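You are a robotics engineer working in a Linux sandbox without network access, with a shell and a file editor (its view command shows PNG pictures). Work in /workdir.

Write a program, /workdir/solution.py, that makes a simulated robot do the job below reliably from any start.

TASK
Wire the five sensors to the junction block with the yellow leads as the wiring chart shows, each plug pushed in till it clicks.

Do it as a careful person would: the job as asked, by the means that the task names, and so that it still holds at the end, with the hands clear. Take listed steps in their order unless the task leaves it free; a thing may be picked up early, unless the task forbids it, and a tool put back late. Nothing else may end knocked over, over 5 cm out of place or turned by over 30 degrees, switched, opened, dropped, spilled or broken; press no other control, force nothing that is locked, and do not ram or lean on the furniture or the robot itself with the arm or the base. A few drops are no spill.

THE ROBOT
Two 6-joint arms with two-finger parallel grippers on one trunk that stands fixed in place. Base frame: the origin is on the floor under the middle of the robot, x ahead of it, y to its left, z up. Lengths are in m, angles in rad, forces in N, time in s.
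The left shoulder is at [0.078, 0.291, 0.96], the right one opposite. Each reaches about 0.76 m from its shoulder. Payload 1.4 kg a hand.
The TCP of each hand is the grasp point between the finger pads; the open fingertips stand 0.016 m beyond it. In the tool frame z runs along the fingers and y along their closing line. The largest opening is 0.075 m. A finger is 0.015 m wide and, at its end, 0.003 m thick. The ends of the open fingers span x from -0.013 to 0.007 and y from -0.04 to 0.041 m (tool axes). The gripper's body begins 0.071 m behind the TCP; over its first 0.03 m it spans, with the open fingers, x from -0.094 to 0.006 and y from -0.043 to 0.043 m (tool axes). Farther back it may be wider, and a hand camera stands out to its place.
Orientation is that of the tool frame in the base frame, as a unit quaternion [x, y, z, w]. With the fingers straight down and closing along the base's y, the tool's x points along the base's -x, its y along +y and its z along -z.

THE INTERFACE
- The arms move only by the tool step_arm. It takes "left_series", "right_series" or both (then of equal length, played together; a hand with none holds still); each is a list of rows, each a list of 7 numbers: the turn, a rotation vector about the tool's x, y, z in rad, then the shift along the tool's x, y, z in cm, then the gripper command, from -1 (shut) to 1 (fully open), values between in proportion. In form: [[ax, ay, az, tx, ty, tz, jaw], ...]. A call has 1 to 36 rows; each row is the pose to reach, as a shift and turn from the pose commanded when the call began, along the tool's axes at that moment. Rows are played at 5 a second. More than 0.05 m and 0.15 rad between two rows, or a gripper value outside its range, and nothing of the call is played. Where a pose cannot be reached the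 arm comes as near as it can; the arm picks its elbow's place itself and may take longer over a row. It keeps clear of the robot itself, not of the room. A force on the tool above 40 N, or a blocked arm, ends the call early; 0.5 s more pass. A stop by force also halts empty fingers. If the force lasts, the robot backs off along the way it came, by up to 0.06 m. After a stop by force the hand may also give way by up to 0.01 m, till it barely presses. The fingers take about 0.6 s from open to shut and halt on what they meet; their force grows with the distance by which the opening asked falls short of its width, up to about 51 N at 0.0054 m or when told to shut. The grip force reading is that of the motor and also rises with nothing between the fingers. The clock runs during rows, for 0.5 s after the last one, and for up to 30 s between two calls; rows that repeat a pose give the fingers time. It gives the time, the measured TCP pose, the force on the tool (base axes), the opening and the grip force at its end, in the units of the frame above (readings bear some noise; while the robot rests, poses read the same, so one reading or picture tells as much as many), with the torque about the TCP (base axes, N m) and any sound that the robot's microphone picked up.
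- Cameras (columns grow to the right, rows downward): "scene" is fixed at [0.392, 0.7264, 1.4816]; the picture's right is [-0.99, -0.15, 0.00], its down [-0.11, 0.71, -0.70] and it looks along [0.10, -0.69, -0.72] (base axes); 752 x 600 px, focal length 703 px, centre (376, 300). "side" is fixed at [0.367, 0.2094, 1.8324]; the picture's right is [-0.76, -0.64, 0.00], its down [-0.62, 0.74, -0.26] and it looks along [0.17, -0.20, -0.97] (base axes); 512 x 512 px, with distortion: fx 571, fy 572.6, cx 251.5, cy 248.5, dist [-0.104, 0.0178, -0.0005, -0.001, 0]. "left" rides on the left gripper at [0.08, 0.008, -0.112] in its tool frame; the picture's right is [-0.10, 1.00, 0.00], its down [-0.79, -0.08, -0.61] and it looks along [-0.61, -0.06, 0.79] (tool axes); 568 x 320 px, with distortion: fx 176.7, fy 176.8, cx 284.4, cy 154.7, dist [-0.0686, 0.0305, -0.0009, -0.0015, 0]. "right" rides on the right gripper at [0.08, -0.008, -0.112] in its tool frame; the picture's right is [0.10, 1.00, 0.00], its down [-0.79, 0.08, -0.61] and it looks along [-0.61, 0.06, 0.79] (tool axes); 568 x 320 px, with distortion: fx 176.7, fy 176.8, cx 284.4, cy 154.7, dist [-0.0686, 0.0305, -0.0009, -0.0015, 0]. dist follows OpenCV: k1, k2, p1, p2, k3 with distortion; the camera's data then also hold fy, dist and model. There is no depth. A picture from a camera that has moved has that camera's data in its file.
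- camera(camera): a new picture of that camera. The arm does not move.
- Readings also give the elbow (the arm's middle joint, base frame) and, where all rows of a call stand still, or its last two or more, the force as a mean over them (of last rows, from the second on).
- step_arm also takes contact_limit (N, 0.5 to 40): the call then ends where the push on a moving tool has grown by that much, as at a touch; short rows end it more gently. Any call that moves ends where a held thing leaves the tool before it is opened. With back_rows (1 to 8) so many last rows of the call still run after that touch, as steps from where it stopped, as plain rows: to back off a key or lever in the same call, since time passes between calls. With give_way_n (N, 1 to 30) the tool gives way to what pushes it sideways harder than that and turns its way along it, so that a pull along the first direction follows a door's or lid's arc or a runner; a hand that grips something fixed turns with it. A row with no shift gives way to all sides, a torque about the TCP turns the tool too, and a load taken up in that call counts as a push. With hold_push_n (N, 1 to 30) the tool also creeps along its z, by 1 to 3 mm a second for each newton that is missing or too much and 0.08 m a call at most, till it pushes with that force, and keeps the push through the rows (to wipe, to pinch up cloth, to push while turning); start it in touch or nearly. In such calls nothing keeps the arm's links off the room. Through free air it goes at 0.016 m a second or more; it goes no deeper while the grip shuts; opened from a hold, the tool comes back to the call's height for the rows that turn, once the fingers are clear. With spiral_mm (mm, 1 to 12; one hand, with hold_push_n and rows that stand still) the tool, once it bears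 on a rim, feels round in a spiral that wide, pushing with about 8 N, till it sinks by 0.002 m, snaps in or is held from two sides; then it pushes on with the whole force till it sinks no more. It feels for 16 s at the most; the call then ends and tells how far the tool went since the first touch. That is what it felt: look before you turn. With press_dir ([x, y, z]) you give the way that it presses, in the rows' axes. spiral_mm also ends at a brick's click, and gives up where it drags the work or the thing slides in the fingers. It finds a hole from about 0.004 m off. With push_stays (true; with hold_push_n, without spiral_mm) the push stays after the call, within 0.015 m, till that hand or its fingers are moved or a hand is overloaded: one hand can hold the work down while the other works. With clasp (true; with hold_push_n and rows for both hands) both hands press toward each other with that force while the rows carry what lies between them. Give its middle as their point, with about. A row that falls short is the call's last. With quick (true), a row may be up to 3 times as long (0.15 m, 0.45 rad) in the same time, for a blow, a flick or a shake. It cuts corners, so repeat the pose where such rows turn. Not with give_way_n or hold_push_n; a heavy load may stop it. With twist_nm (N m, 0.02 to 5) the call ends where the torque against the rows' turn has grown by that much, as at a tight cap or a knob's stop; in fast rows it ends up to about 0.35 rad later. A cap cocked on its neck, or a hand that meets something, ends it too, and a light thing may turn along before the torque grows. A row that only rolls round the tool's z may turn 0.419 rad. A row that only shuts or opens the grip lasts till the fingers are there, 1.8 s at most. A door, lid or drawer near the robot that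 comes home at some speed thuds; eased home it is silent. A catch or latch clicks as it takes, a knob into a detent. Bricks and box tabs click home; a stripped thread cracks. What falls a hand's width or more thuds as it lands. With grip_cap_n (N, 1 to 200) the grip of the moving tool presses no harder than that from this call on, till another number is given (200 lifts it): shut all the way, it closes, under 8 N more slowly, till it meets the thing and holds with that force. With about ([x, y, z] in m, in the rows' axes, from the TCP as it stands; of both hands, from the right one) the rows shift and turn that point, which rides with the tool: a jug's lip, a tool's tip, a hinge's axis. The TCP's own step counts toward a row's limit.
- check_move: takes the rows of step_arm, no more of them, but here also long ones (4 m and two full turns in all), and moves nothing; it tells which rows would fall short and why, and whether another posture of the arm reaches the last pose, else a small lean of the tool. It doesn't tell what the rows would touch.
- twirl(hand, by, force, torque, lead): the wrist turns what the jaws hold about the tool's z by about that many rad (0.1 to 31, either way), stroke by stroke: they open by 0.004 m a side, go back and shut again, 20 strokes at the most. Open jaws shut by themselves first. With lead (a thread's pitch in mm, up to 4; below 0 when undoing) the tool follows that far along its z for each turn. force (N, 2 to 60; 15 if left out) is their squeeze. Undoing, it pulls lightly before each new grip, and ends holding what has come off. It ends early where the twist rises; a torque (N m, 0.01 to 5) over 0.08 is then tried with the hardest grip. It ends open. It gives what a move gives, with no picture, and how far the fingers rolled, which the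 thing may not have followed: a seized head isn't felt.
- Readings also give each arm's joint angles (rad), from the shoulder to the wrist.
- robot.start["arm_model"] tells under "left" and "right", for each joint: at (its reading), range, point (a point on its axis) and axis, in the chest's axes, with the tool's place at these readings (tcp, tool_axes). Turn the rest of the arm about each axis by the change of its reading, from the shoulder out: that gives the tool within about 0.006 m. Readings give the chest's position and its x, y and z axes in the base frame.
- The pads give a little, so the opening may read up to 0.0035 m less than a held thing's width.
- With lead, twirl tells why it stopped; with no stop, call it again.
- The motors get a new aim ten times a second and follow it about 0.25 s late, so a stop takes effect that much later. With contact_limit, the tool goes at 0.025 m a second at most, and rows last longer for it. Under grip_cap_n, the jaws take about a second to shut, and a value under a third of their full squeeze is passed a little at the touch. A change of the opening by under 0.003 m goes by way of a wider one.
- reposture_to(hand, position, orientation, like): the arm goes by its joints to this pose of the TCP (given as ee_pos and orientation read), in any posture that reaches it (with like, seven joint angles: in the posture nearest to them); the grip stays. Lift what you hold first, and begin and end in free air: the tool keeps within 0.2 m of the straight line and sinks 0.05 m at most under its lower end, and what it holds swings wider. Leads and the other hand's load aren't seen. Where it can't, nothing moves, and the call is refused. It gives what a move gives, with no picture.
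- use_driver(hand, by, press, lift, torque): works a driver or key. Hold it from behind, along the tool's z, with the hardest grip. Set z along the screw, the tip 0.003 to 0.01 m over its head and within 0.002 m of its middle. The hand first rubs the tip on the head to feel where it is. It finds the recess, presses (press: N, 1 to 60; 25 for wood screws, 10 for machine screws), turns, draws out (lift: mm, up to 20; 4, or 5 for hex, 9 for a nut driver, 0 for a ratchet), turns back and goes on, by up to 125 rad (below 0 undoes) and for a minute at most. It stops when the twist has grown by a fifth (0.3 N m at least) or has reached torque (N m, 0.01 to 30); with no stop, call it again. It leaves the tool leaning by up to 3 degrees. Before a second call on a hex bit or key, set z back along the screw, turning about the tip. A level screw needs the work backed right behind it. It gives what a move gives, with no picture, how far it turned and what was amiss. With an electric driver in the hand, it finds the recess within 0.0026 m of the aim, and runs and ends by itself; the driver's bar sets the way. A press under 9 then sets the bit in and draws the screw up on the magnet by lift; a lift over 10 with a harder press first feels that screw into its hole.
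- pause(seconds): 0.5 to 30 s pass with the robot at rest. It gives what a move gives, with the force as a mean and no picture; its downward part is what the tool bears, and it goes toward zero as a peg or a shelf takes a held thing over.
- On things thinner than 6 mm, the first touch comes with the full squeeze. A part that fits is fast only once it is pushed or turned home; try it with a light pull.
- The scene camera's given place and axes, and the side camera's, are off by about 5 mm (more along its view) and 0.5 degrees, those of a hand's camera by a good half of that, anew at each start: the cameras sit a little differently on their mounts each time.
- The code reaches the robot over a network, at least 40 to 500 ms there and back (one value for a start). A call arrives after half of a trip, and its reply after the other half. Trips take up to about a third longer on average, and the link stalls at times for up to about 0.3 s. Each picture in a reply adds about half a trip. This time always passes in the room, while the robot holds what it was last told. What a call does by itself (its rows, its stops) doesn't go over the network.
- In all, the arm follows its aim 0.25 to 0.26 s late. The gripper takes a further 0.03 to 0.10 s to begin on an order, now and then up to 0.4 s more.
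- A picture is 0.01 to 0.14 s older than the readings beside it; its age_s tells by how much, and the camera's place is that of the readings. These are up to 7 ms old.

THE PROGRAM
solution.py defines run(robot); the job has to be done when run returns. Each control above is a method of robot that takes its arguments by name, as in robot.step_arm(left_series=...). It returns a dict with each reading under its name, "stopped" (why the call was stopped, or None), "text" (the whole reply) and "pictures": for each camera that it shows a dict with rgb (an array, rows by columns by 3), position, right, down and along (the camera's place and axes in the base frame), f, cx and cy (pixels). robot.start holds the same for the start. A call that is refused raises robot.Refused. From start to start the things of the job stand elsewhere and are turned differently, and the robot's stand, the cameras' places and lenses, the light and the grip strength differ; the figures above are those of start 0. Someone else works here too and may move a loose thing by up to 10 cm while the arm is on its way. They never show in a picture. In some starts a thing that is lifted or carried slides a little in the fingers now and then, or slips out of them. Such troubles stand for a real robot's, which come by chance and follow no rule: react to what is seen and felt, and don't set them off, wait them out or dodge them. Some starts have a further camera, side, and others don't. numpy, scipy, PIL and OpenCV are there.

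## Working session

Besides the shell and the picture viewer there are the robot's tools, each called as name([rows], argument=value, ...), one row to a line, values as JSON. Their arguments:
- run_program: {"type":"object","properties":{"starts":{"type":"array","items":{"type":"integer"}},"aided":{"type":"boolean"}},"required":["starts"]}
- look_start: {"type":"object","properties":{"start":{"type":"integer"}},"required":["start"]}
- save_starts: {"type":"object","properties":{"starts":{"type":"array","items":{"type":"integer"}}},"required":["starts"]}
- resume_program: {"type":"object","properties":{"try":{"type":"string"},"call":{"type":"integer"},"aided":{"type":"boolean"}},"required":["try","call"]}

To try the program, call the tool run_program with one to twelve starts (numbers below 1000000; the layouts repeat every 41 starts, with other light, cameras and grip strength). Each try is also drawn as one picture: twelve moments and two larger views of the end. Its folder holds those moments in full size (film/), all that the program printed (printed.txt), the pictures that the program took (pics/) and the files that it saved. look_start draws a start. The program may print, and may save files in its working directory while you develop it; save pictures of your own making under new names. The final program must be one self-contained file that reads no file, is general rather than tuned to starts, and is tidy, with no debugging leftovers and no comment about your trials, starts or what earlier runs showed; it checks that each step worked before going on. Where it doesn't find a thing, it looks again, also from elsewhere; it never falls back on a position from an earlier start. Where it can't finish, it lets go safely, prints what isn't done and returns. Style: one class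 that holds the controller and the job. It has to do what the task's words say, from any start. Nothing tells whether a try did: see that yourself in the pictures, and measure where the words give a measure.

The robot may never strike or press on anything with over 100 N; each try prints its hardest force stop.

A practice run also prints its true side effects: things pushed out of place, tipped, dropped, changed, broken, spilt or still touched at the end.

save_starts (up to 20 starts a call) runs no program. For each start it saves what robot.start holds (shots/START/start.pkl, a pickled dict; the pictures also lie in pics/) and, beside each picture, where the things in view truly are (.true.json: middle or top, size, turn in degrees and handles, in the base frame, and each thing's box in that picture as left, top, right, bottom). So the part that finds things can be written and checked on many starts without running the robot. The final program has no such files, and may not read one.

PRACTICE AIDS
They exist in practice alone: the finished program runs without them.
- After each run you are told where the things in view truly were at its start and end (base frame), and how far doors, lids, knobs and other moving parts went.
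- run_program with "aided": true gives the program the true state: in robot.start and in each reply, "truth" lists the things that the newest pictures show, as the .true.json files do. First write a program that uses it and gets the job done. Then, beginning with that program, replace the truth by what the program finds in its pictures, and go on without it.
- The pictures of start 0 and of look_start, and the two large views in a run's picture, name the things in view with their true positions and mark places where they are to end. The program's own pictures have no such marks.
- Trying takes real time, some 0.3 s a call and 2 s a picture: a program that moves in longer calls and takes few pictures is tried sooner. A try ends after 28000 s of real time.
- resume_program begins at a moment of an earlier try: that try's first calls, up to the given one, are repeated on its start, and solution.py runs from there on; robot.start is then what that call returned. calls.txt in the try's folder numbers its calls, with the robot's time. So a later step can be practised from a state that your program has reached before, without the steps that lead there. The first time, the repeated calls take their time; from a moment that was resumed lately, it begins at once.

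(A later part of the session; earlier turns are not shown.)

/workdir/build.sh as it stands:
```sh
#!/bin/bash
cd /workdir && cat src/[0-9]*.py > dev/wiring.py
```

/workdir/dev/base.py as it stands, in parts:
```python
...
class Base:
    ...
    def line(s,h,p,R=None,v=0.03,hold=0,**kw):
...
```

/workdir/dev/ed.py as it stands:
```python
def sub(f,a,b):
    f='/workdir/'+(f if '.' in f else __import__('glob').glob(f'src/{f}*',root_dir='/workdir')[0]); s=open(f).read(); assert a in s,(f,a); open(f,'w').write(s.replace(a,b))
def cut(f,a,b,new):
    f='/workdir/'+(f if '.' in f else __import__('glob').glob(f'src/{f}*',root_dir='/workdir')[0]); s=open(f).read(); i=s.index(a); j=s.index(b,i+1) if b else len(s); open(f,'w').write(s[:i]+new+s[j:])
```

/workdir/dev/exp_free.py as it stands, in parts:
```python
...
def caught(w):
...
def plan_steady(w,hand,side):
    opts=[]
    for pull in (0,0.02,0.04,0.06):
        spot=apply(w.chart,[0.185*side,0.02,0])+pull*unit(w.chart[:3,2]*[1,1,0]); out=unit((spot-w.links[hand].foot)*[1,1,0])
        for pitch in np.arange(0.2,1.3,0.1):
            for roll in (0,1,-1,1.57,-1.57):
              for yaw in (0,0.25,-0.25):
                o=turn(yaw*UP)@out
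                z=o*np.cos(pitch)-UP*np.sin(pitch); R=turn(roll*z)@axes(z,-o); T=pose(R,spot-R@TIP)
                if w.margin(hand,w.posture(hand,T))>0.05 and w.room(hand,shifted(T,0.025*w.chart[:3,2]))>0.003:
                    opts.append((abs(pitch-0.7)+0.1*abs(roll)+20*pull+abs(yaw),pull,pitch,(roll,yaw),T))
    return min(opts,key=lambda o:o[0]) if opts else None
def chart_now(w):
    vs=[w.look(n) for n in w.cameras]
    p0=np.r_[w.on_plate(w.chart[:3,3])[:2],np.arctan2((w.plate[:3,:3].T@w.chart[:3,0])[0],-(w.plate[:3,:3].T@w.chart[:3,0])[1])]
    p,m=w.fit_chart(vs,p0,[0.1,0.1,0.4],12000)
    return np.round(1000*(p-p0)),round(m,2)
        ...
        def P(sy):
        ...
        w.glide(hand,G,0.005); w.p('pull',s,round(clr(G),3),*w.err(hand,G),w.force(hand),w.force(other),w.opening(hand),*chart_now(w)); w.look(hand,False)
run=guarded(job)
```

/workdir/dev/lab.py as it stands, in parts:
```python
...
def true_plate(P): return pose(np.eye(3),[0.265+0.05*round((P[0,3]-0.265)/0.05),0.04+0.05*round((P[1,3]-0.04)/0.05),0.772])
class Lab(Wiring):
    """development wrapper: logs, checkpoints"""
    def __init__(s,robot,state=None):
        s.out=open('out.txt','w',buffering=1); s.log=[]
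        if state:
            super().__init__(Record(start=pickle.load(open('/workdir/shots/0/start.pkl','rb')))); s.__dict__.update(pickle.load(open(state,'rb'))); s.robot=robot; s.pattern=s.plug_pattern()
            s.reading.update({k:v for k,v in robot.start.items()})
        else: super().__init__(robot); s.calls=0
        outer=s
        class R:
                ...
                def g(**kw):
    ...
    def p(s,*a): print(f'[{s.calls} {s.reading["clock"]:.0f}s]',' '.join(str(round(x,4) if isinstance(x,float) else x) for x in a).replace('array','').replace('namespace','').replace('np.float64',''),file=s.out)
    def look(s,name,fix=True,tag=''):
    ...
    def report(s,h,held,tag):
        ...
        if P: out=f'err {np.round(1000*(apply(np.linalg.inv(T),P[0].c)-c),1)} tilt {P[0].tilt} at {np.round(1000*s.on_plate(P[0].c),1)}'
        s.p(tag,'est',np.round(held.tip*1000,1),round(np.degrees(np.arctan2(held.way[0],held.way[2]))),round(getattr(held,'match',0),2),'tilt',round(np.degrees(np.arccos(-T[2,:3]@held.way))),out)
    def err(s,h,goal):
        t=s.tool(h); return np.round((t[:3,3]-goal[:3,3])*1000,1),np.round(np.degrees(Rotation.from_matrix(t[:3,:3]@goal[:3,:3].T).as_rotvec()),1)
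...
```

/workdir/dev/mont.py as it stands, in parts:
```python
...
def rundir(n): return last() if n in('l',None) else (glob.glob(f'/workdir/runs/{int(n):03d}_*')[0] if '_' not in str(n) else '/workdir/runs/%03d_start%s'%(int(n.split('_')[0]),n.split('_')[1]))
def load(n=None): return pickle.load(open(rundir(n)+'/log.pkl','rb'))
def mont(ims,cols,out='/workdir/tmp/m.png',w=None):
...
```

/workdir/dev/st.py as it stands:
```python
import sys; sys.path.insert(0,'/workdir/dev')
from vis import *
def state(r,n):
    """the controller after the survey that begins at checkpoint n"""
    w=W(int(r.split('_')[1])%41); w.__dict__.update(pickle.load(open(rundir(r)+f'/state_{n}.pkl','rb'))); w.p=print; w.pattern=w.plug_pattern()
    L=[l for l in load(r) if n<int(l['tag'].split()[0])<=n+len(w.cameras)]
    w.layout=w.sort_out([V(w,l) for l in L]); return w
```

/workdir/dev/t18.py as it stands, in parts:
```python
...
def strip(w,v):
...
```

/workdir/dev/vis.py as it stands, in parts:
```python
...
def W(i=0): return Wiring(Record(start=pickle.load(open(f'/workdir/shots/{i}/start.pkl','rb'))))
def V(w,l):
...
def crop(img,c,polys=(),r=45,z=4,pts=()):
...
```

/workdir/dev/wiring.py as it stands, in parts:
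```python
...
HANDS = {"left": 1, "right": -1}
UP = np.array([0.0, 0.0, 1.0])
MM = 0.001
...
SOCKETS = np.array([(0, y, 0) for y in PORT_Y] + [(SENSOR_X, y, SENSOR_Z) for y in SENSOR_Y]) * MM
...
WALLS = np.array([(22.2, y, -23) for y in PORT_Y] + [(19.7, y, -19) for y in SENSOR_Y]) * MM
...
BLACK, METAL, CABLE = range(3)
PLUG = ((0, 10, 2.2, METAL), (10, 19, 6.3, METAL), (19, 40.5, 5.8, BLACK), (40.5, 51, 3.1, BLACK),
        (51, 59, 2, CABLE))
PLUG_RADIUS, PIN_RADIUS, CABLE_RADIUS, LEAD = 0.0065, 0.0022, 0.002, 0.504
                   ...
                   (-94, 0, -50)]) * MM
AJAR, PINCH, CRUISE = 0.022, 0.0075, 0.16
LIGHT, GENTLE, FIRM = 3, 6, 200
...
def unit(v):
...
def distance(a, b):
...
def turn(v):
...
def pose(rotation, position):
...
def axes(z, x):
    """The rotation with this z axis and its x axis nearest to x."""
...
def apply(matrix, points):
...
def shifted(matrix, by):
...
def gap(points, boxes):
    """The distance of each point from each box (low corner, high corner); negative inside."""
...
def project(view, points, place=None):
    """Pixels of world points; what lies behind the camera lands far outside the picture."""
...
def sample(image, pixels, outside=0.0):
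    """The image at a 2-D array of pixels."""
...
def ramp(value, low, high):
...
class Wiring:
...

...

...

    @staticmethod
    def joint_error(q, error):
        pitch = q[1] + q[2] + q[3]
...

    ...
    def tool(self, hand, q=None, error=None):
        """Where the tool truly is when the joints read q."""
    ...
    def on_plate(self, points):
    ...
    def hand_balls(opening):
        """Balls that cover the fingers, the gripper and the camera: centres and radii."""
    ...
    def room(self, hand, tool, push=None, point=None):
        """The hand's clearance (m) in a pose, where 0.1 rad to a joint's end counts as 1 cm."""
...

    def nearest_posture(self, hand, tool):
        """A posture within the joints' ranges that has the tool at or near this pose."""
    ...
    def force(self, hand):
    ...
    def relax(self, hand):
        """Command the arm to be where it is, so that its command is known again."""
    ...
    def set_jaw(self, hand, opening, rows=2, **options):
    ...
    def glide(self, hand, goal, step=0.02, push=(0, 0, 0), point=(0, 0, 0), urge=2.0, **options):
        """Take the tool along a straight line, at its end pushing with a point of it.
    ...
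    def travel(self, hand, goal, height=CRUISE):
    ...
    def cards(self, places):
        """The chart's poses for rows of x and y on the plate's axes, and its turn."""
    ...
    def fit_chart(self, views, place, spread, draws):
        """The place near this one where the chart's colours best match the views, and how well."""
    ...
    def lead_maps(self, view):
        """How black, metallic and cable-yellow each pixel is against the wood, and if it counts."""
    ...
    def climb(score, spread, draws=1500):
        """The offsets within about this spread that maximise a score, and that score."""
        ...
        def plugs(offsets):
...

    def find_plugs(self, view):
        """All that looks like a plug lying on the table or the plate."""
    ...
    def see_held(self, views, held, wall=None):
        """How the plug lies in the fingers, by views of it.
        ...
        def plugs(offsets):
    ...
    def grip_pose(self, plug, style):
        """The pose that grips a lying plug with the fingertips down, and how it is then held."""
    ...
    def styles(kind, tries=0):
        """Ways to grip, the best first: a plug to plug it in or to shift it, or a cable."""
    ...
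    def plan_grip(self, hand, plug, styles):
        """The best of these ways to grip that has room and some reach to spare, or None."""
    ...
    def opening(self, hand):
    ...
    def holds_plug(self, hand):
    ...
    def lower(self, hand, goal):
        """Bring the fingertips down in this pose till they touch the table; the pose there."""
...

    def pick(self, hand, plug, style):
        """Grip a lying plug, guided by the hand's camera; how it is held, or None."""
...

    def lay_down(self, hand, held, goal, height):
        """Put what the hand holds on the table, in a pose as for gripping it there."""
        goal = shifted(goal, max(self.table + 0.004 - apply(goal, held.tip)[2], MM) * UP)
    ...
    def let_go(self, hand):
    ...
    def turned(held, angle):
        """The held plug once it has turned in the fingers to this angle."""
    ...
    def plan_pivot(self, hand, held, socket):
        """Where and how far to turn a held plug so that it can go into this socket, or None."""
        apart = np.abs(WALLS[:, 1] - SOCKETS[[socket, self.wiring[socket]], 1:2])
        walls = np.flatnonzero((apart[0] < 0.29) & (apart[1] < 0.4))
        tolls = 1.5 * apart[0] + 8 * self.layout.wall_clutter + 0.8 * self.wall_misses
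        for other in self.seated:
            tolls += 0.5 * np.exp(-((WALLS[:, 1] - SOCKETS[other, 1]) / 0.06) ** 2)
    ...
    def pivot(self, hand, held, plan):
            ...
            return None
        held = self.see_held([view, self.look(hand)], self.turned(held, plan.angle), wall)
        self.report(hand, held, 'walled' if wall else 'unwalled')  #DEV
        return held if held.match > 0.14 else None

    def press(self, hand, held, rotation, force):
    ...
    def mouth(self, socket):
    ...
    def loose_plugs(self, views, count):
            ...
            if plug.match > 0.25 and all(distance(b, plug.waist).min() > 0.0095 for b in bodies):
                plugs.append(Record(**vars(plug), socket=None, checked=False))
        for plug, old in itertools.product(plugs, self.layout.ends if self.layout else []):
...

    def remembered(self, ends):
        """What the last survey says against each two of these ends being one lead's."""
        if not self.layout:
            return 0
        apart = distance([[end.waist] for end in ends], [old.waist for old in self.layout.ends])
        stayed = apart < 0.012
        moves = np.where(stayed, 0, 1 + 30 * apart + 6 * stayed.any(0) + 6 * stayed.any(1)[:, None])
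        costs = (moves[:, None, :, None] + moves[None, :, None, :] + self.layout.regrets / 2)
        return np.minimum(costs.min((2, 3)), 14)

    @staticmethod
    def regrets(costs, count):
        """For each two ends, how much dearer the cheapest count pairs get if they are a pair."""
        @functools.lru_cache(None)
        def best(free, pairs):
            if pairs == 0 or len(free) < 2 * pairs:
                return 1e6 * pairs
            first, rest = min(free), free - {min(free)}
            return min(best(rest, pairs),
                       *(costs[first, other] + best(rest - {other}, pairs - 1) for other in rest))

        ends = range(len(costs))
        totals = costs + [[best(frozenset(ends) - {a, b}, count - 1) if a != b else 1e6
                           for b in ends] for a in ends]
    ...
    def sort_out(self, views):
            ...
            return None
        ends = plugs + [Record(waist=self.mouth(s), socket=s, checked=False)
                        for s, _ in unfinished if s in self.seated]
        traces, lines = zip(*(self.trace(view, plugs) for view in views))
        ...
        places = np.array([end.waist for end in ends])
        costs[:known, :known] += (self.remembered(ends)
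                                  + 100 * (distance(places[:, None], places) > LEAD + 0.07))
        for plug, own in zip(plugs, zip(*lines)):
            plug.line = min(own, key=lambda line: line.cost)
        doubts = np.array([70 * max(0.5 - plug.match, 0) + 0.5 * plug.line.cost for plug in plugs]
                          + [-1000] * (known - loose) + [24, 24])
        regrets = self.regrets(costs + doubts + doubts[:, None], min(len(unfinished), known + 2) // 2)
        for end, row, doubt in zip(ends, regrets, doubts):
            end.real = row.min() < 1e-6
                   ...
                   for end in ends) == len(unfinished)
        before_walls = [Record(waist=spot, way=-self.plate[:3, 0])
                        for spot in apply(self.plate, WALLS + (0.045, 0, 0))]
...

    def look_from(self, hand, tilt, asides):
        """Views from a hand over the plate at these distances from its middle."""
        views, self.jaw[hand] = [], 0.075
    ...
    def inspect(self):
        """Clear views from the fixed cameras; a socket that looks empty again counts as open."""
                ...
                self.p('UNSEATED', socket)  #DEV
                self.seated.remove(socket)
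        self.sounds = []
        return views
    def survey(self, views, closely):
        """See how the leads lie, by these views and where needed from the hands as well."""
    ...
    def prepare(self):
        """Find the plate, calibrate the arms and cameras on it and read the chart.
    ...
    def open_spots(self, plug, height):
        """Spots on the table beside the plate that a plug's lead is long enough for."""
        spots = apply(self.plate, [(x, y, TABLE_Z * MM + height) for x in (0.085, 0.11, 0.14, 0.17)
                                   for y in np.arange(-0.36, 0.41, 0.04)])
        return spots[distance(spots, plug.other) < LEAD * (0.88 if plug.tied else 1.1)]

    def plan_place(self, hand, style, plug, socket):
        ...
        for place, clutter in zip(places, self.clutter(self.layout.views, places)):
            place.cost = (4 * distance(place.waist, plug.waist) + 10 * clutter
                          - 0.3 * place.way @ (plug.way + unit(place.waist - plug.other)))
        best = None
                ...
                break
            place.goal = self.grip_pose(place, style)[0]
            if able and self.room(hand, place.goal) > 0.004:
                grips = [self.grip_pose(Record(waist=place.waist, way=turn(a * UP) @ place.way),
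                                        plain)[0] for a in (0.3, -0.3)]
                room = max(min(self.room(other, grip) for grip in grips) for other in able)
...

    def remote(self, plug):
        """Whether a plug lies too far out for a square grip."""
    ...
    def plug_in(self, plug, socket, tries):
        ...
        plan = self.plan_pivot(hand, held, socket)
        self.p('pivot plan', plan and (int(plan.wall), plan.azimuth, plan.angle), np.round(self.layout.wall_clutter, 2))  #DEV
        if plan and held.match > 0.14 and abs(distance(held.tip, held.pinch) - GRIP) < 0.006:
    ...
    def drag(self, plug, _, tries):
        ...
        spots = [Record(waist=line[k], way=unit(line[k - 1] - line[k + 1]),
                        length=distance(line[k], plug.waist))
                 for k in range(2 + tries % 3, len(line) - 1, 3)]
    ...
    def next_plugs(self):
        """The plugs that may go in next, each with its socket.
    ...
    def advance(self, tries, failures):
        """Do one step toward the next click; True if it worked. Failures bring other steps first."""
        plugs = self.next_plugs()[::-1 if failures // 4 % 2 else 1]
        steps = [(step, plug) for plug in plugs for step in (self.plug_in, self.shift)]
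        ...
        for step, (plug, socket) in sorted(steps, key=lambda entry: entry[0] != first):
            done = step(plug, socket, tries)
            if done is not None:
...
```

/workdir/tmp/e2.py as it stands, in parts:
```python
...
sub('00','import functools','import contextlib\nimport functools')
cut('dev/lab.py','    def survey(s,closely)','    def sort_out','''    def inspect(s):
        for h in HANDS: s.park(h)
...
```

View /workdir/tmp/m.png

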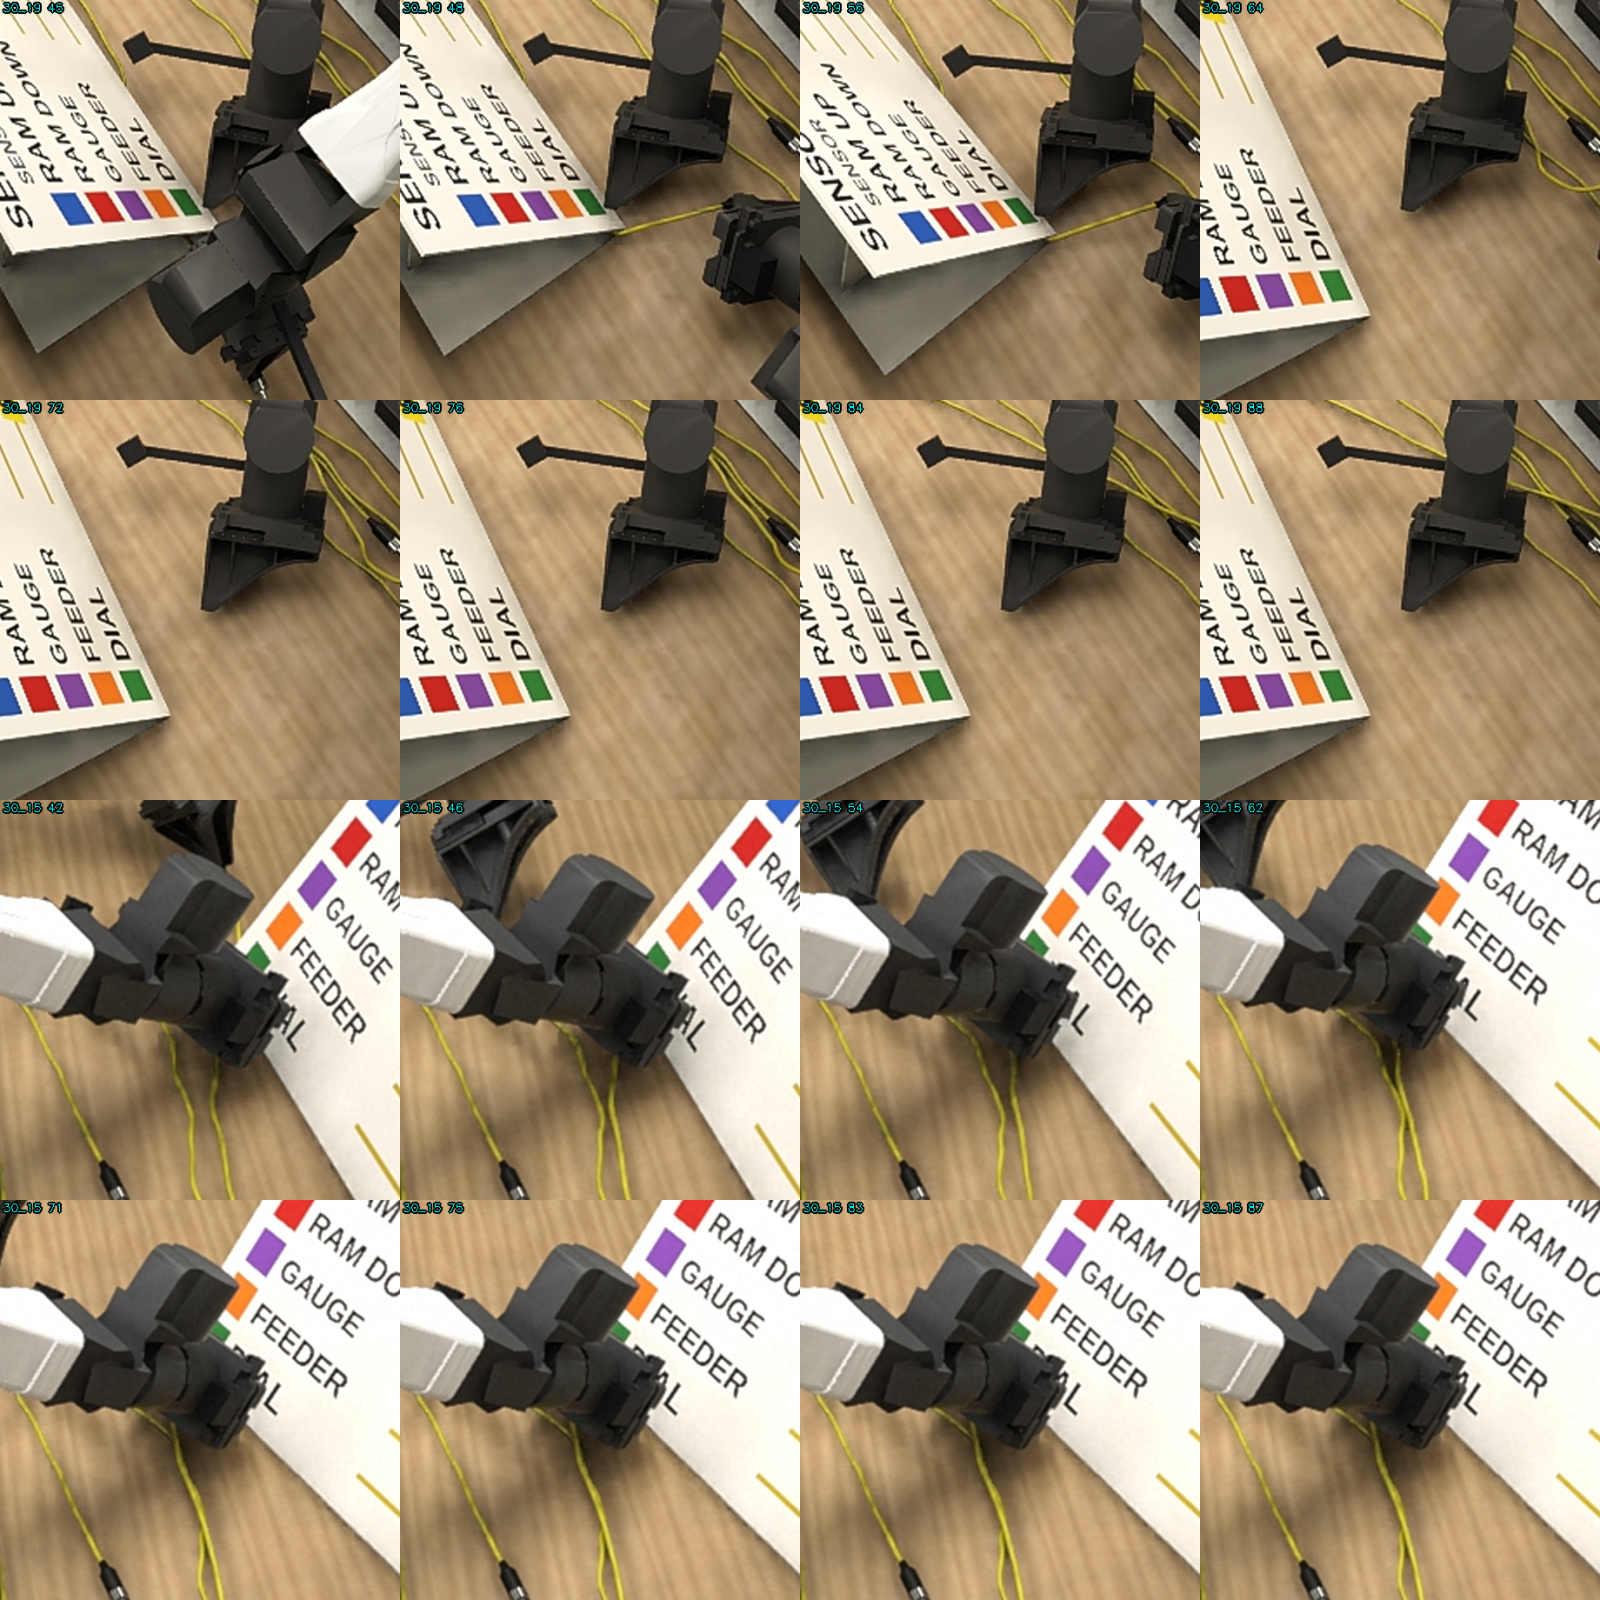

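```bash
cd /workdir && grep -n -A24 "def plan_pivot" src_bak_027/50_hand.py; cat dev/t23.py dev/t14.py; python - <<'E'
import sys; sys.path.insert(0,'/workdir/dev')
from vis import *
for r in ('28_10','28_2','28_16','28_1'):
    L=load(r); l=[l for l in L if l['cam']=='scene'][-1]; P=l['plate']
    for t in l['truth']:
        if t['name']=='sensor lead':
            c=np.array(t['corners'])-P[:3,3]; print(r,np.round(1000*c[:,:2].min(0)),np.round(1000*c[:,:2].max(0)),round(t['top_z']-0.74,3), 'z at far',round(np.array(t['corners'])[c[:,0].argmax(),2]-0.74,3))
E
```

```text
179:    def plan_pivot(self, hand, held, socket):
180-        """Where and how far to turn a held plug so that it can go into this socket, or None."""
181-        plans, walls = [], WALLS[abs(WALLS[:, 1] - SOCKETS[socket, 1]) < 0.2]
182-        for angle in (0.6, 0.48, 0.38, 0.28, 0.18):
183-            seat = self.plan_seat(hand, self.turned(held, angle + 0.05), socket)
184-            for spot, azimuth in itertools.product(walls, (0, 0.25, -0.25) if seat else ()):
185-                crowd = sum(np.exp(-((spot[1] - SOCKETS[s, 1]) / 0.06) ** 2) for s in self.seated)
186-                plans.append(Record(spot=apply(self.plate, spot), azimuth=azimuth, angle=angle,
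187-                                    cost=seat.cost + abs(angle - 0.4) + 0.5 * crowd
188-                                    + 2 * abs(azimuth) + 1.5 * abs(spot[1] - SOCKETS[socket, 1])))
189-        for plan in sorted(plans, key=lambda plan: plan.cost):
190-            if all(self.room(hand, self.pivot_pose(held, plan, slant), -3 * self.plate[:3, 0],
191-                             held.tip) > 0.002 for slant in (self.angle(held) - plan.angle, 0.1)):
192-                return plan
193-        return None
194-
195-    def pivot(self, hand, held, plan):
196-        """Stand the plug upright in a light grip by pressing it against a wall; how it is held."""
197-        out, slant = turn(plan.azimuth * UP) @ self.plate[:3, 0], self.angle(held) - plan.angle
198-        start = self.pivot_pose(held, plan, slant)
199-        if not self.travel(hand, shifted(start, 0.012 * out + 0.01 * UP)):
200-            return None
201-        self.look(hand)
202-        if not self.holds_plug(hand):
203-            return None
import sys,re,glob,numpy as np
# firm opening against the outcome of the pivot
R=[]
for d in sorted(sum([glob.glob('/workdir/runs/%03d_start*'%int(a)) for a in sys.argv[1:]],[])):
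    for l in open(d+'/out.txt'):
        V=[np.array(x.split(),float) for x in re.findall(r'\[([-\d. ]+)\]',l)]
        if 'PLUG' in l: lean=abs(float(re.findall(r'-?\d+\.\d+',l)[-1]))
        if ' gentle 0' in l: g=float(l.split()[3])
        if 'seen est' in l and 'err' in l:
            a=np.radians(float(l.split(']')[2].split()[0])); c=V[0]-22.5*np.array([np.sin(a),0,np.cos(a)])+V[1]; z=c[2]-c[0]/np.tan(a)
        if re.search(r'\] pivot \d',l): R.append([g*1000,lean,z,1])
        if 'walled est' in l: R[-1][3]=0
R=np.array(R)
for a,b in((0,13.05),(13.05,13.35),(13.35,13.55),(13.55,20)):
    s=R[(R[:,0]>a)&(R[:,0]<=b)]; print(a,b,len(s),'slips',s[:,3].sum(),'leans',[int((s[:,1]==k).sum()) for k in(0,.13,.26)],'z',np.round(s[:,2].mean(),1),np.round(s[s[:,3]>0,2],1))
# replay surveys on logged pictures
import sys; sys.path.insert(0,'/workdir/dev')
from vis import *
import lab as LB, os
os.chdir('/workdir/tmp')
for r in sys.argv[1:]:
    L=[l for l in load(r) if l['cam'] in('scene','side') and l['plate'] is not None]
    w=LB.Lab(Record(start=pickle.load(open('/workdir/shots/0/start.pkl','rb')),Refused=None)); grp=[]
    for a,b in [(7,0),(8,4),(6,3),(5,1),(9,2)]: w.wiring[a]=b; w.wiring[b]=a
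    for l in L:
        v=V(w,l)
        if v.name not in w.cameras:
            f=w.register(v,np.diag([0.008,0.008,0.012]+[0.012]*3)**2); w.cameras[v.name]=f and v.pose@nudge(f[0]); print(v.name,bool(f),np.round(v.support))
        v.pose=w.cameras[v.name]; grp.append((v,l))
        if v.name=='scene':
            new=l['seated']-w.seated; w.seated=l['seated']; w.truth=l['truth']
            if new and w.layout:
                T=[p.c for q in w.tleads() for p in q]; gone=[e for e in w.layout.ends if e.real and e.socket is None and distance(T,e.waist).min()>0.012]; s=min(new)
                if gone: min(gone,key=lambda e:e.waist[1]*SOCKETS[w.wiring[s],1] if s<5 else -e.tied).waist=w.mouth(s)
            vs=[v for v,_ in grp if v.pose is not None and (v.name=='scene' or not os.environ.get('NOSIDE'))]; t=time.time(); lay=w.layout=Wiring.sort_out(w,vs)
            print(r,l['tag'],len(w.seated),len(lay.ends),lay.sure,w.judge(lay,[l['truth'] for _,l in grp]),f'{time.time()-t:.0f}s'); grp=[]
28_10 [ 9. 36.] [150. 164.] 0.106 z at far 0.019
28_10 [  11. -186.] [97. 22.] 0.11 z at far 0.004
28_10 [  7. -42.] [111. 235.] 0.098 z at far 0.049
28_10 [ 13. -11.] [ 94. 303.] 0.097 z at far 0.034
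28_10 [  11. -274.] [76. 48.] 0.102 z at far 0.038
28_2 [ 7. 39.] [130. 172.] 0.107 z at far 0.035
28_2 [   0. -178.] [130. -34.] 0.101 z at far 0.016
28_2 [  2. -61.] [ 34. 241.] 0.158 z at far 0.111
28_2 [   3. -268.] [118.   7.] 0.107 z at far 0.074
28_2 [ 7. -2.] [ 72. 311.] 0.112 z at far 0.083
28_16 [ -4. -43.] [114. 234.] 0.109 z at far 0.094
28_16 [-9. 13.] [133. 163.] 0.116 z at far 0.002
28_16 [  -2. -186.] [106.  16.] 0.107 z at far 0.014
28_16 [-6. 41.] [105. 304.] 0.155 z at far 0.155
28_16 [  -5. -277.] [115.  -1.] 0.111 z at far 0.1
28_1 [  3. -68.] [ 80. 164.] 0.098 z at far 0.073
28_1 [   4. -183.] [49. 50.] 0.1 z at far 0.095
28_1 [  -4. -336.] [ 4. -1.] 0.115 z at far 0.077
28_1 [  4. -42.] [124. 233.] 0.115 z at far 0.091
28_1 [ 4. 42.] [127. 305.] 0.117 z at far 0.092
```

```bash
cd /workdir && python - <<'E'
import sys; sys.path.insert(0,'dev')
from ed import *
# A
cut('50','        apart = np.abs(WALLS','        for other in self.seated','''        apart = np.abs(WALLS[:, 1] - SOCKETS[socket, 1])
        walls, tolls = np.flatnonzero(apart < 0.2), 1.5 * apart + 0.3 * self.wall_misses
''')
cut('60','        before_walls =','\n    def look_from','''        return Record(ends=ends, regrets=regrets, sure=sure, views=views)
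''')
sub('70',", np.round(self.layout.wall_clutter, 2))",")")
# B
sub('50','''        held = self.see_held([view, self.look(hand)], self.turned(held, plan.angle), wall)
        self.report(hand, held, 'walled' if wall else 'unwalled')  #DEV
        return held if held.match > 0.14 else None
''','''        return self.report(hand, self.see_held([view, self.look(hand)], self.turned(held, plan.angle), wall), 'walled' if wall else 'unwalled')  #DEV
        return self.see_held([view, self.look(hand)], self.turned(held, plan.angle), wall)
''')
sub('dev/lab.py',"held.way))),out)\n","held.way))),out); return held\n")
# C
sub('15','''    def nearest_posture''','''    def tangle(self, tool):
        """How many of the hand's fingertips, heel and camera are among the finished leads' loops."""
        loops = [(-0.02, SOCKETS[[s, self.wiring[s]], 1].min() - 0.02, -1,
                  0.12, SOCKETS[[s, self.wiring[s]], 1].max() + 0.02, 0.07)
                 for s in self.seated if self.wiring[s] in self.seated]
        gaps = gap(self.on_plate(apply(tool, HOOKS)), np.reshape(loops, (-1, 6)))
        return ramp(gaps.min(1, initial=1), 0.05, 0).sum()

    def nearest_posture''')
sub('00','AJAR, PINCH','HOOKS = np.array([(0, 0, 0), (-90, 0, -100), (87, 0, -135)]) * MM\nAJAR, PINCH')
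sub('70','''(0.085, 0.11, 0.14, 0.17)
                                   for y in np.arange(-0.36, 0.41, 0.04)])''','''(0.085, 0.11, 0.14, 0.17)
                                   for y in np.arange(-0.38, 0.43, 0.04)])''')
sub('70','plug.tied else 1.1)','plug.tied else 1.2)')
sub('70','''            place.cost = (4 * distance(place.waist, plug.waist) + 10 * clutter
''','''            place.goal = self.grip_pose(place, style)[0]
            tangle = self.tangle(place.goal) + self.tangle(self.grip_pose(place, plain)[0])
            place.cost = (4 * distance(place.waist, plug.waist) + 10 * clutter + 0.4 * tangle
''')
sub('70','''            place.goal = self.grip_pose(place, style)[0]
            if able''','''            if able''')
# D
cut('70','    def remote','\n    def tow','''    def remote(self, plug, pushed=0.0):
        """Whether a plug, if its cable pushed it on by so much, lies too far out for a grip."""
        if not plug or plug.socket is not None:
            return False
        plug = Record(waist=plug.waist + pushed * plug.way, way=plug.way)
        square = [style for style in self.styles("shift") if abs(np.sin(style.yaw)) < 0.3]
        return self.on_plate(plug.waist)[0] > 0.15 and not any(
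            self.plan_grip(hand, plug, square) for hand in HANDS)
''')
cut('70','        plugs = self.next_plugs()','            done = step','''        plugs = self.next_plugs()[::-1 if failures // 6 % 2 else 1]
        steps = [(self.shift, end) for end in plugs[1:] if tries < 6
                 and self.remote(end[0], pushed=0.12) and not self.remote(end[0])]
        first = (None, None, self.shift, self.drag)[failures % 4]
        order = sorted((self.plug_in, self.shift, self.drag), key=lambda step: step != first)
        for step, (plug, socket) in steps + [(step, end) for end in plugs for step in order]:
''')
# F and refuted plugs
cut('60','                plugs.append(Record(**vars(plug)','\n    def remembered','''                plugs.append(Record(**vars(plug), socket=None, checked=False, missed=0))
        for plug, old in itertools.product(plugs, self.layout.ends if self.layout else []):
            if old.socket is None and distance(plug.waist, old.waist) < 0.012:
                plug.missed = old.missed
                if old.checked and abs(plug.way @ old.way) > 0.9:
                    plug.waist, plug.way, plug.checked = old.waist, old.way, True
        return plugs[:count]
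''')
# H
cut('60','    def remembered','\n    @staticmethod','''    def remembered(self, ends):
        """What the last survey says against each two of these ends being one lead's.

        As in a layout's regrets, the last two rows and columns stand for ends that aren't seen.
        """
        if not self.layout:
            return 0
        apart = distance([[end.waist] for end in ends], [old.waist for old in self.layout.ends])
        apart = np.pad(apart, (0, 2), constant_values=0.05)
        stayed = apart < 0.012
        moves = np.where(stayed, 0, 1 + 30 * apart + 6 * stayed.any(0) + 6 * stayed.any(1)[:, None])
        costs = moves[:, None, :, None] + moves[None, :, None, :] + self.layout.regrets / 2
        return np.minimum(costs.min((2, 3)), 20)

    def reopen(self, socket):
        """Note that a plug has come out of this socket, and which lead it belongs to."""
        self.seated.remove(socket)
        if self.layout and self.wiring[socket] in self.seated:
            self.layout.ends[:0] = [Record(waist=self.mouth(s), socket=s)
                                    for s in (socket, self.wiring[socket])]
            self.layout.regrets = np.pad(self.layout.regrets, (2, 0), constant_values=100)
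            self.layout.regrets[[0, 1], [1, 0]] = 0
''')
sub('60','                self.seated.remove(socket)\n        self.sounds','                self.reopen(socket)\n        self.sounds')
sub('60','''        ends = plugs + [Record(waist=self.mouth(s), socket=s, checked=False)
                        for s, _ in unfinished if s in self.seated]''','''        ends = plugs + [Record(waist=self.mouth(s), socket=s)
                        for s, _ in unfinished if s in self.seated]''')
cut('60','        costs[:known, :known] +=','        for plug, own','''        costs[:known, :known] += 100 * (distance(places[:, None], places) > LEAD + 0.07)
        costs += self.remembered(ends)
''')
cut('60','        doubts = np.array','        for end, row','''        doubts = np.array([70 * max(0.5 - plug.match, 0) + 0.5 * plug.line.cost + 4 * plug.missed
                           for plug in plugs] + [-1000] * (known - loose) + [24, 24])
        regrets = self.regrets(costs + doubts + doubts[:, None],
                               min(len(unfinished), known + 2) // 2)
''')
# G
sub('40','''    def find_plugs''','''    def fit_cable(self, view, waist, way, reach, swing, draws=1500):
        """The stretch of lying cable that a view shows near this one."""
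        cable = self.lead_maps(view)[..., CABLE].copy()
        along = np.arange(-0.02, 0.021, 0.004)[:, None]

        def stretches(offsets):
            return waist + offsets[..., :1] * np.cross(UP, way), turn(offsets[..., 1:] * UP) @ way

        def score(offsets):
            waists, ways = stretches(offsets)
            middle, left, right = (
                sample(cable, project(view, (waists + out * np.cross(UP, ways))[:, None]
                                      + along * ways[:, None])) for out in (0, 0.005, -0.005))
            return (middle - (left + right) / 2).mean(1) - 10 * np.abs(offsets[:, 0])

        offsets, match = self.climb(score, [1.5 * reach, min(swing, 0.5)], draws)
        waist, way = stretches(offsets)
        return Record(waist=waist, way=way, match=match)

    def find_plugs''')
cut('50','    def pick(self','\n    def lay_down','''    def approach(self, hand, thing, style, fit):
        """Set the open fingers down around a plug or a cable, guided by the hand's camera.

        Gives the pose there, or None.
        """
        def goal(height):
            return shifted(self.grip_pose(thing, style)[0], height * UP)

        self.jaw[hand] = (AJAR + 0.016 * abs(np.sin(style.yaw))) / abs(np.cos(style.yaw))
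        if not self.travel(hand, goal(0.06)):
            return None
        planned = thing.way
        for height, reach, swing in ((0.025, 0.014, np.pi), (0.013, 0.006, 0.3)):
            seen = fit(self.look(hand), thing.waist, thing.way, reach, swing, 9000)
            self.p('pick fit', self.on_plate(seen.waist), seen.way, seen.match)  #DEV
            if seen.match < 0.25:
                thing.missed += 1
                return None
            thing.waist, thing.way, thing.checked, thing.missed = seen.waist, seen.way, True, 0
            if thing.way @ planned < 0.8 or self.room(hand, goal(0)) < -0.002:
                return None
            self.glide(hand, goal(height))
        return self.lower(hand, goal(0))

    def pick(self, hand, plug, style):
        """Grip a lying plug; how it is held, or None."""
        if self.approach(hand, plug, style, self.fit_plug) is None:
            return None
        goal, held = self.grip_pose(plug, style)
        self.set_jaw(hand, PINCH, rows=6, grip_cap_n=GENTLE)
        self.p('gentle', self.opening(hand), *self.err(hand, goal))  #DEV
        self.set_jaw(hand, PINCH, rows=3, grip_cap_n=FIRM)
        self.p('shut', self.opening(hand), self.reading[hand + '_gripper_force'], *self.err(hand, goal))  #DEV
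        if not self.holds_plug(hand):
            self.let_go(hand)
            return None
        held.tip = held.tip + held.way * ((goal - self.tool(hand))[:3, 3] @ plug.way)
        self.glide(hand, shifted(goal, 0.03 * UP), 0.01)
        return held

    def pick_cable(self, hand, spot, style):
        """Grip a cable that lies on the table; how it is held, or None."""
        goal = self.approach(hand, spot, style, self.fit_cable)
        if goal is None:
            return None
        self.glide(hand, goal, push=-2 * UP, urge=1)
        self.set_jaw(hand, 0, rows=6, grip_cap_n=2 * GENTLE)
        self.glide(hand, shifted(goal, 0.02 * UP), 0.01)
        self.p('cable', self.opening(hand)); self.look(hand, False)  #DEV
        if self.opening(hand) < MM:
            self.let_go(hand)
            return None
        return self.grip_pose(spot, style)[1]
''')
sub('70','length=distance(line[k], plug.waist))','length=distance(line[k], plug.waist), missed=0)')
E
./build.sh; cat dev/t20.py
```

```text
import sys,re; sys.path.insert(0,'/workdir/dev')
from vis import *
ims=[]
for r,k in (('28_0',5),('28_18',3),('28_15',2),('28_17',2)):
    L=load(r); N=[(int(l.split()[0][1:]),l.split()[3]) for l in open(rundir(r)+'/out.txt') if '] cable' in l][:k]
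    for n,o in N:
        i=[j for j,l in enumerate(L) if int(l['tag'].split()[0])==n+1][0]
        ims+=[lab(crop(L[j]['pic']['rgb'],(285,110),r=100,z=1),f'{r} {n} {o}') for j in(i-1,i)]
mont(ims,8,w=230)
```

```bash
cd /workdir && python - <<'E'
import sys; sys.path.insert(0,'dev')
from ed import *
sub('dev/lab.py',"            s.reading.update(","            upgrade(s)\n            s.reading.update(")
sub('dev/lab.py',"class Lab(","""def upgrade(s):
    if s.layout and len(s.layout.regrets)==len(s.layout.ends):
        s.layout.regrets=np.pad(s.layout.regrets,(0,2),constant_values=34)
        for e in s.layout.ends: e.missed=0
class Lab(""")
sub('dev/st.py',"w.p=print;","w.p=print; __import__('lab').upgrade(w);")
E
cat > dev/ck.py <<'E'
# end-state check from the truth of aided runs
import sys,re; sys.path.insert(0,'/workdir/dev')
from vis import *; from lab import true_plate
WANT={frozenset(p) for p in [(7,0),(8,4),(6,3),(5,1),(9,2)]}
for d in sorted(glob.glob('/workdir/runs/%03d_start*'%int(sys.argv[1]))):
    L=pickle.load(open(d+'/log.pkl','rb')); P=np.linalg.inv(true_plate(L[-1]['plate'])); pairs=set(); bad=set(); got=set()
    for l in L[-2:]:
        if l['cam'] in HANDS or not l['truth']: continue
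        cur=None
        for t in l['truth']:
            if t['name']=='sensor lead': cur=[]
            if t['name']=='sensor plug':
                c=apply(P,t['centre']); e=distance(SOCKETS+0.0135*UP,c); s=int(e.argmin())
                if e[s]>0.003: bad.add(tuple(np.round(1000*c).astype(int).tolist()))
                else: got.add(s)
                if cur is not None:
                    cur.append(s if e[s]<0.01 else -1)
                    if len(cur)==2: pairs.add(frozenset(cur)); cur=None
    o=open(d+'/out.txt').read()
    print(d.split('/')[-1],'GOOD' if pairs<=WANT and not bad and 'All five' in open(d+'/printed.txt').read() else 'BAD',len(pairs),len(got),[sorted(p) for p in pairs-WANT] or '',bad or '',
          'calls',o.strip().split('\n')[-1].split()[0][1:],' '.join(f'{k.strip()}:{o.count(k)}' for k in(' PLUG',' SHIFT',' DRAG','ASIDE',' tow','pop','thud','left the tool','leant','force on','WRONGMATE','FALSE','Traceback') if o.count(k)))
E
python dev/ck.py 28; cat > /tmp/t.py <<'E'
import sys,re; sys.path.insert(0,'/workdir/dev')
from vis import *
ims=[]; w=W(0)
for r,k in (('28_0',8),('28_18',4),('28_15',2),('28_17',2),('28_4',1),('28_13',3)):
    L=load(r); N=[(int(l.split()[0][1:]),[np.array(x.split(),float) for x in re.findall(r'\[([-\d. ]+)\]',l)]) for l in open(rundir(r)+'/out.txt') if '] DRAG' in l][:k]
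    for n,o in N:
        l=[l for l in L if int(l['tag'].split()[0])>n][0]
        if l['cam'] not in HANDS: continue
        v=V(w,l); p=apply(w.plate,o[1]); f=w.fit_cable(v,p,unit(l['tool'][l['cam']][:3,0]*[1,1,0]),0.014,3)
        ims.append(lab(crop(v.rgb,project(v,p),[project(v,[f.waist+0.02*f.way,f.waist-0.02*f.way])],r=45,z=2,pts=[project(v,p)]),f'{r} {n} {f.match:.2f}'))
mont(ims,10)
E
python /tmp/t.py
```

```text
028_start0 BAD 5 9 [[-1, 1]] {(378, 216, -25)} calls 1099 PLUG:9 SHIFT:1 DRAG:22 tow:1
028_start1 GOOD 5 10   calls 704 PLUG:12 SHIFT:3 ASIDE:2 left the tool:1
028_start10 GOOD 5 10   calls 692 PLUG:12 SHIFT:4 ASIDE:2 FALSE:1
028_start13 BAD 4 5 [[-1, 3], [-1]] {(159, 229, -25), (77, -325, -25), (133, -194, -25), (-146, 6, -358), (186, 202, -25)} calls 770 PLUG:18 SHIFT:7 DRAG:5 pop:1 WRONGMATE:3 FALSE:23
028_start14 BAD 5 10 [[1, 6], [3, 7], [0, 5]]  calls 934 PLUG:18 SHIFT:5 ASIDE:2 pop:2 left the tool:1 WRONGMATE:13
028_start15 BAD 5 9  {(0, -41, 17)} calls 1483 PLUG:26 SHIFT:11 DRAG:1 ASIDE:11 tow:1 pop:2 left the tool:1 leant:5 force on:1 WRONGMATE:1 FALSE:3
028_start16 GOOD 5 10   calls 683 PLUG:16 SHIFT:3 ASIDE:1
028_start17 GOOD 5 10   calls 1430 PLUG:27 SHIFT:8 DRAG:2 ASIDE:16 left the tool:2 FALSE:5
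028_start18 BAD 5 9 [[1, 2], [-1, 9]] {(7, -226, -10)} calls 1842 PLUG:23 SHIFT:17 DRAG:21 ASIDE:6 thud:2 left the tool:3 force on:1 WRONGMATE:13 FALSE:31
028_start2 GOOD 5 10   calls 668 PLUG:12 SHIFT:1 ASIDE:2
028_start4 BAD 5 6 [[-1, 9], [-1]] {(2, -183, 25), (62, -44, -21), (241, -104, -25), (-22, -3, 7)} calls 1541 PLUG:28 SHIFT:10 DRAG:2 ASIDE:15 pop:2 left the tool:3 leant:2 WRONGMATE:24 FALSE:5
028_start8 GOOD 5 10   calls 834 PLUG:13 SHIFT:3 ASIDE:3
```

View /workdir/tmp/m.png

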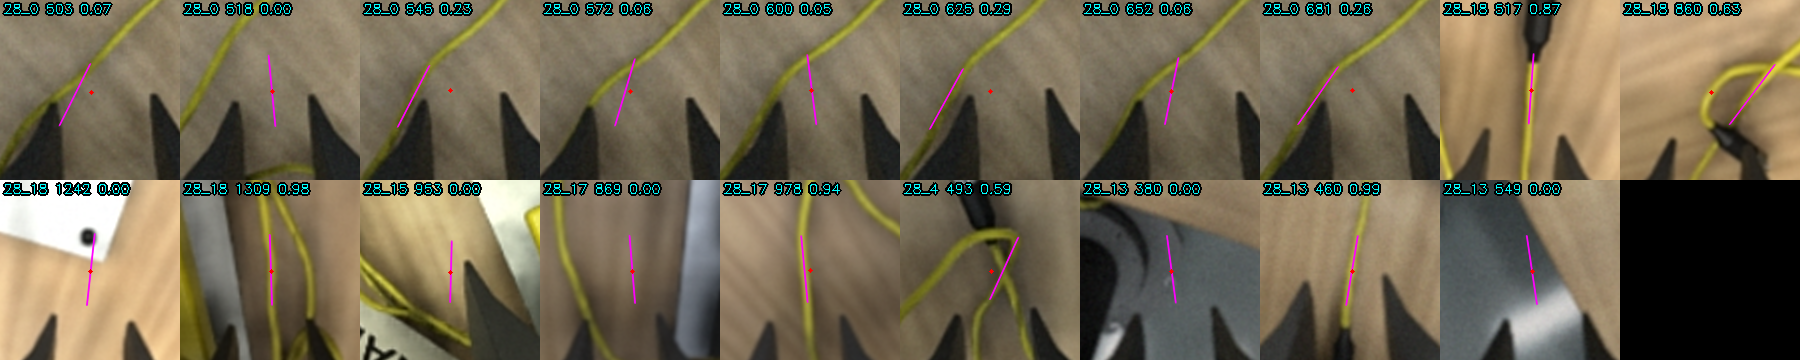

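```bash
cd /workdir && python - <<'E'
import sys; sys.path.insert(0,'dev')
from ed import *
sub('40','- 10 * np.abs(offsets[:, 0])','- 6 * np.abs(offsets[:, 0])'); sub('40','[1.5 * reach,','[2.5 * reach,')
cut('dev/exp_free.py','def chart_now','run=guarded','''def chart_now(w,update=False,vs=None):
    vs=vs or [w.look('scene')]
    p,m=w.fit_chart(vs,w.p0,[0.1,0.1,0.4],12000)
    if update: w.chart=w.cards(p[None])[0]
    return np.round(1000*(p-w.p0)),round(m,2)
def tow_pose(w,hand,other,held,point,way):
    def P(y,l,t):
        hd=turn(y*UP)@way; R=turn(l*hd)@axes(hd*np.sin(t)-UP*np.cos(t),hd); return pose(R,point-R@held.pinch)
    c,r=w.hand_balls(AJAR); ob=apply(w.tool(other),c)
    def clr(G): return (distance(apply(G,c)[:,None],ob)-r-r[:,None]).min()
    return P(*min(itertools.product((0,0.4,-0.4,0.8,-0.8),(0,0.3,-0.3,0.6,-0.6),(0,-0.3,-0.6)),key=lambda a:200*max(0.005-w.room(hand,P(*a)),0)+50*max(0.035-clr(P(*a)),0)+2*abs(a[0])+0.5*abs(a[1])+abs(a[2])))
def grab(w,hand,near):
    for k in range(5):
        vs=w.inspect(); w.survey(vs,False); w.p('chart',*chart_now(w,True,vs))
        plug=min((e for e in w.layout.ends if e.real),key=lambda e:distance(e.waist,near)); near=plug.waist
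        style=w.plan_grip(hand,plug,[s for s in w.styles('shift') if abs(s.yaw)<1.5]); w.p('grab',plug.waist,style and (style.yaw,style.tilt,style.lean))
        held=w.pick(hand,plug,style)
        if held: return plug,style,held
def job(w):
    variant=int(os.getcwd().split('start')[-1])//41%3
    w.prepare(); w.survey(w.inspect(),False)
    w.p0=np.r_[w.on_plate(w.chart[:3,3])[:2],np.arctan2((w.plate[:3,:3].T@w.chart[:3,0])[0],-(w.plate[:3,:3].T@w.chart[:3,0])[1])]
    d,side,plug=caught(w); hand,other=('right','left') if side>0 else ('left','right')
    plug,style,held=grab(w,hand,plug.waist)
    corner=apply(w.chart,[0.21*side,0,0]); L=distance(corner,plug.waist); front=unit(w.chart[:3,2]*[1,1,0])
    way=unit(1.2*w.chart[:3,0]*side+front); place=Record(waist=corner+(L+0.01)*way,way=way); place.waist[2]=w.table+PLUG_RADIUS
    sty=w.plan_grip(hand,place,[s for s in w.styles('shift') if abs(s.yaw)<0.3])
    w.lay_down(hand,held,w.grip_pose(place,sty)[0],-0.01)
    plug,style,held=grab(w,hand,place.waist)
    corner=apply(w.chart,[0.21*side,0,0]); L=distance(corner,plug.waist); n=w.chart[:3,2]; front=unit(n*[1,1,0])
    way=unit((0.45,0.1,0.85)[variant]*w.chart[:3,0]*side+front)
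    w.glide(hand,tow_pose(w,hand,other,held,corner+(L-0.015)*way+0.025*UP,way),0.01)
    w.p('chart',*chart_now(w,True)); st=plan_steady(w,other,side); w.p('block',st[:4]); T=st[4]
    w.jaw[other]=0.0
    w.travel(other,shifted(T,0.04*n)); w.glide(other,shifted(T,0.003*n),0.005); w.p('at',*w.err(other,T),w.force(other))
    for s in (0.01,0.03,0.05,0.07,0.09,0.11,0.13,0.15):
        G=tow_pose(w,hand,other,held,corner+(L+s)*way+(0.025+0.2*s)*UP,way)
        w.glide(hand,G,0.005); w.p('pull',s,w.err(hand,G)[0],w.force(hand),w.opening(hand),*chart_now(w))
        if not w.opening(hand)>0.01 or (s>0.06 and np.linalg.norm(w.err(hand,G)[0])<10): break
    w.let_go(hand); w.relax(other); w.inspect()
''')
sub('dev/exp_free.py','0.185*side,0.02,0','0.19*side,0.015,0')
E
./build.sh; cp dev/exp_free.py solution.py
```

```text
(no output)
```

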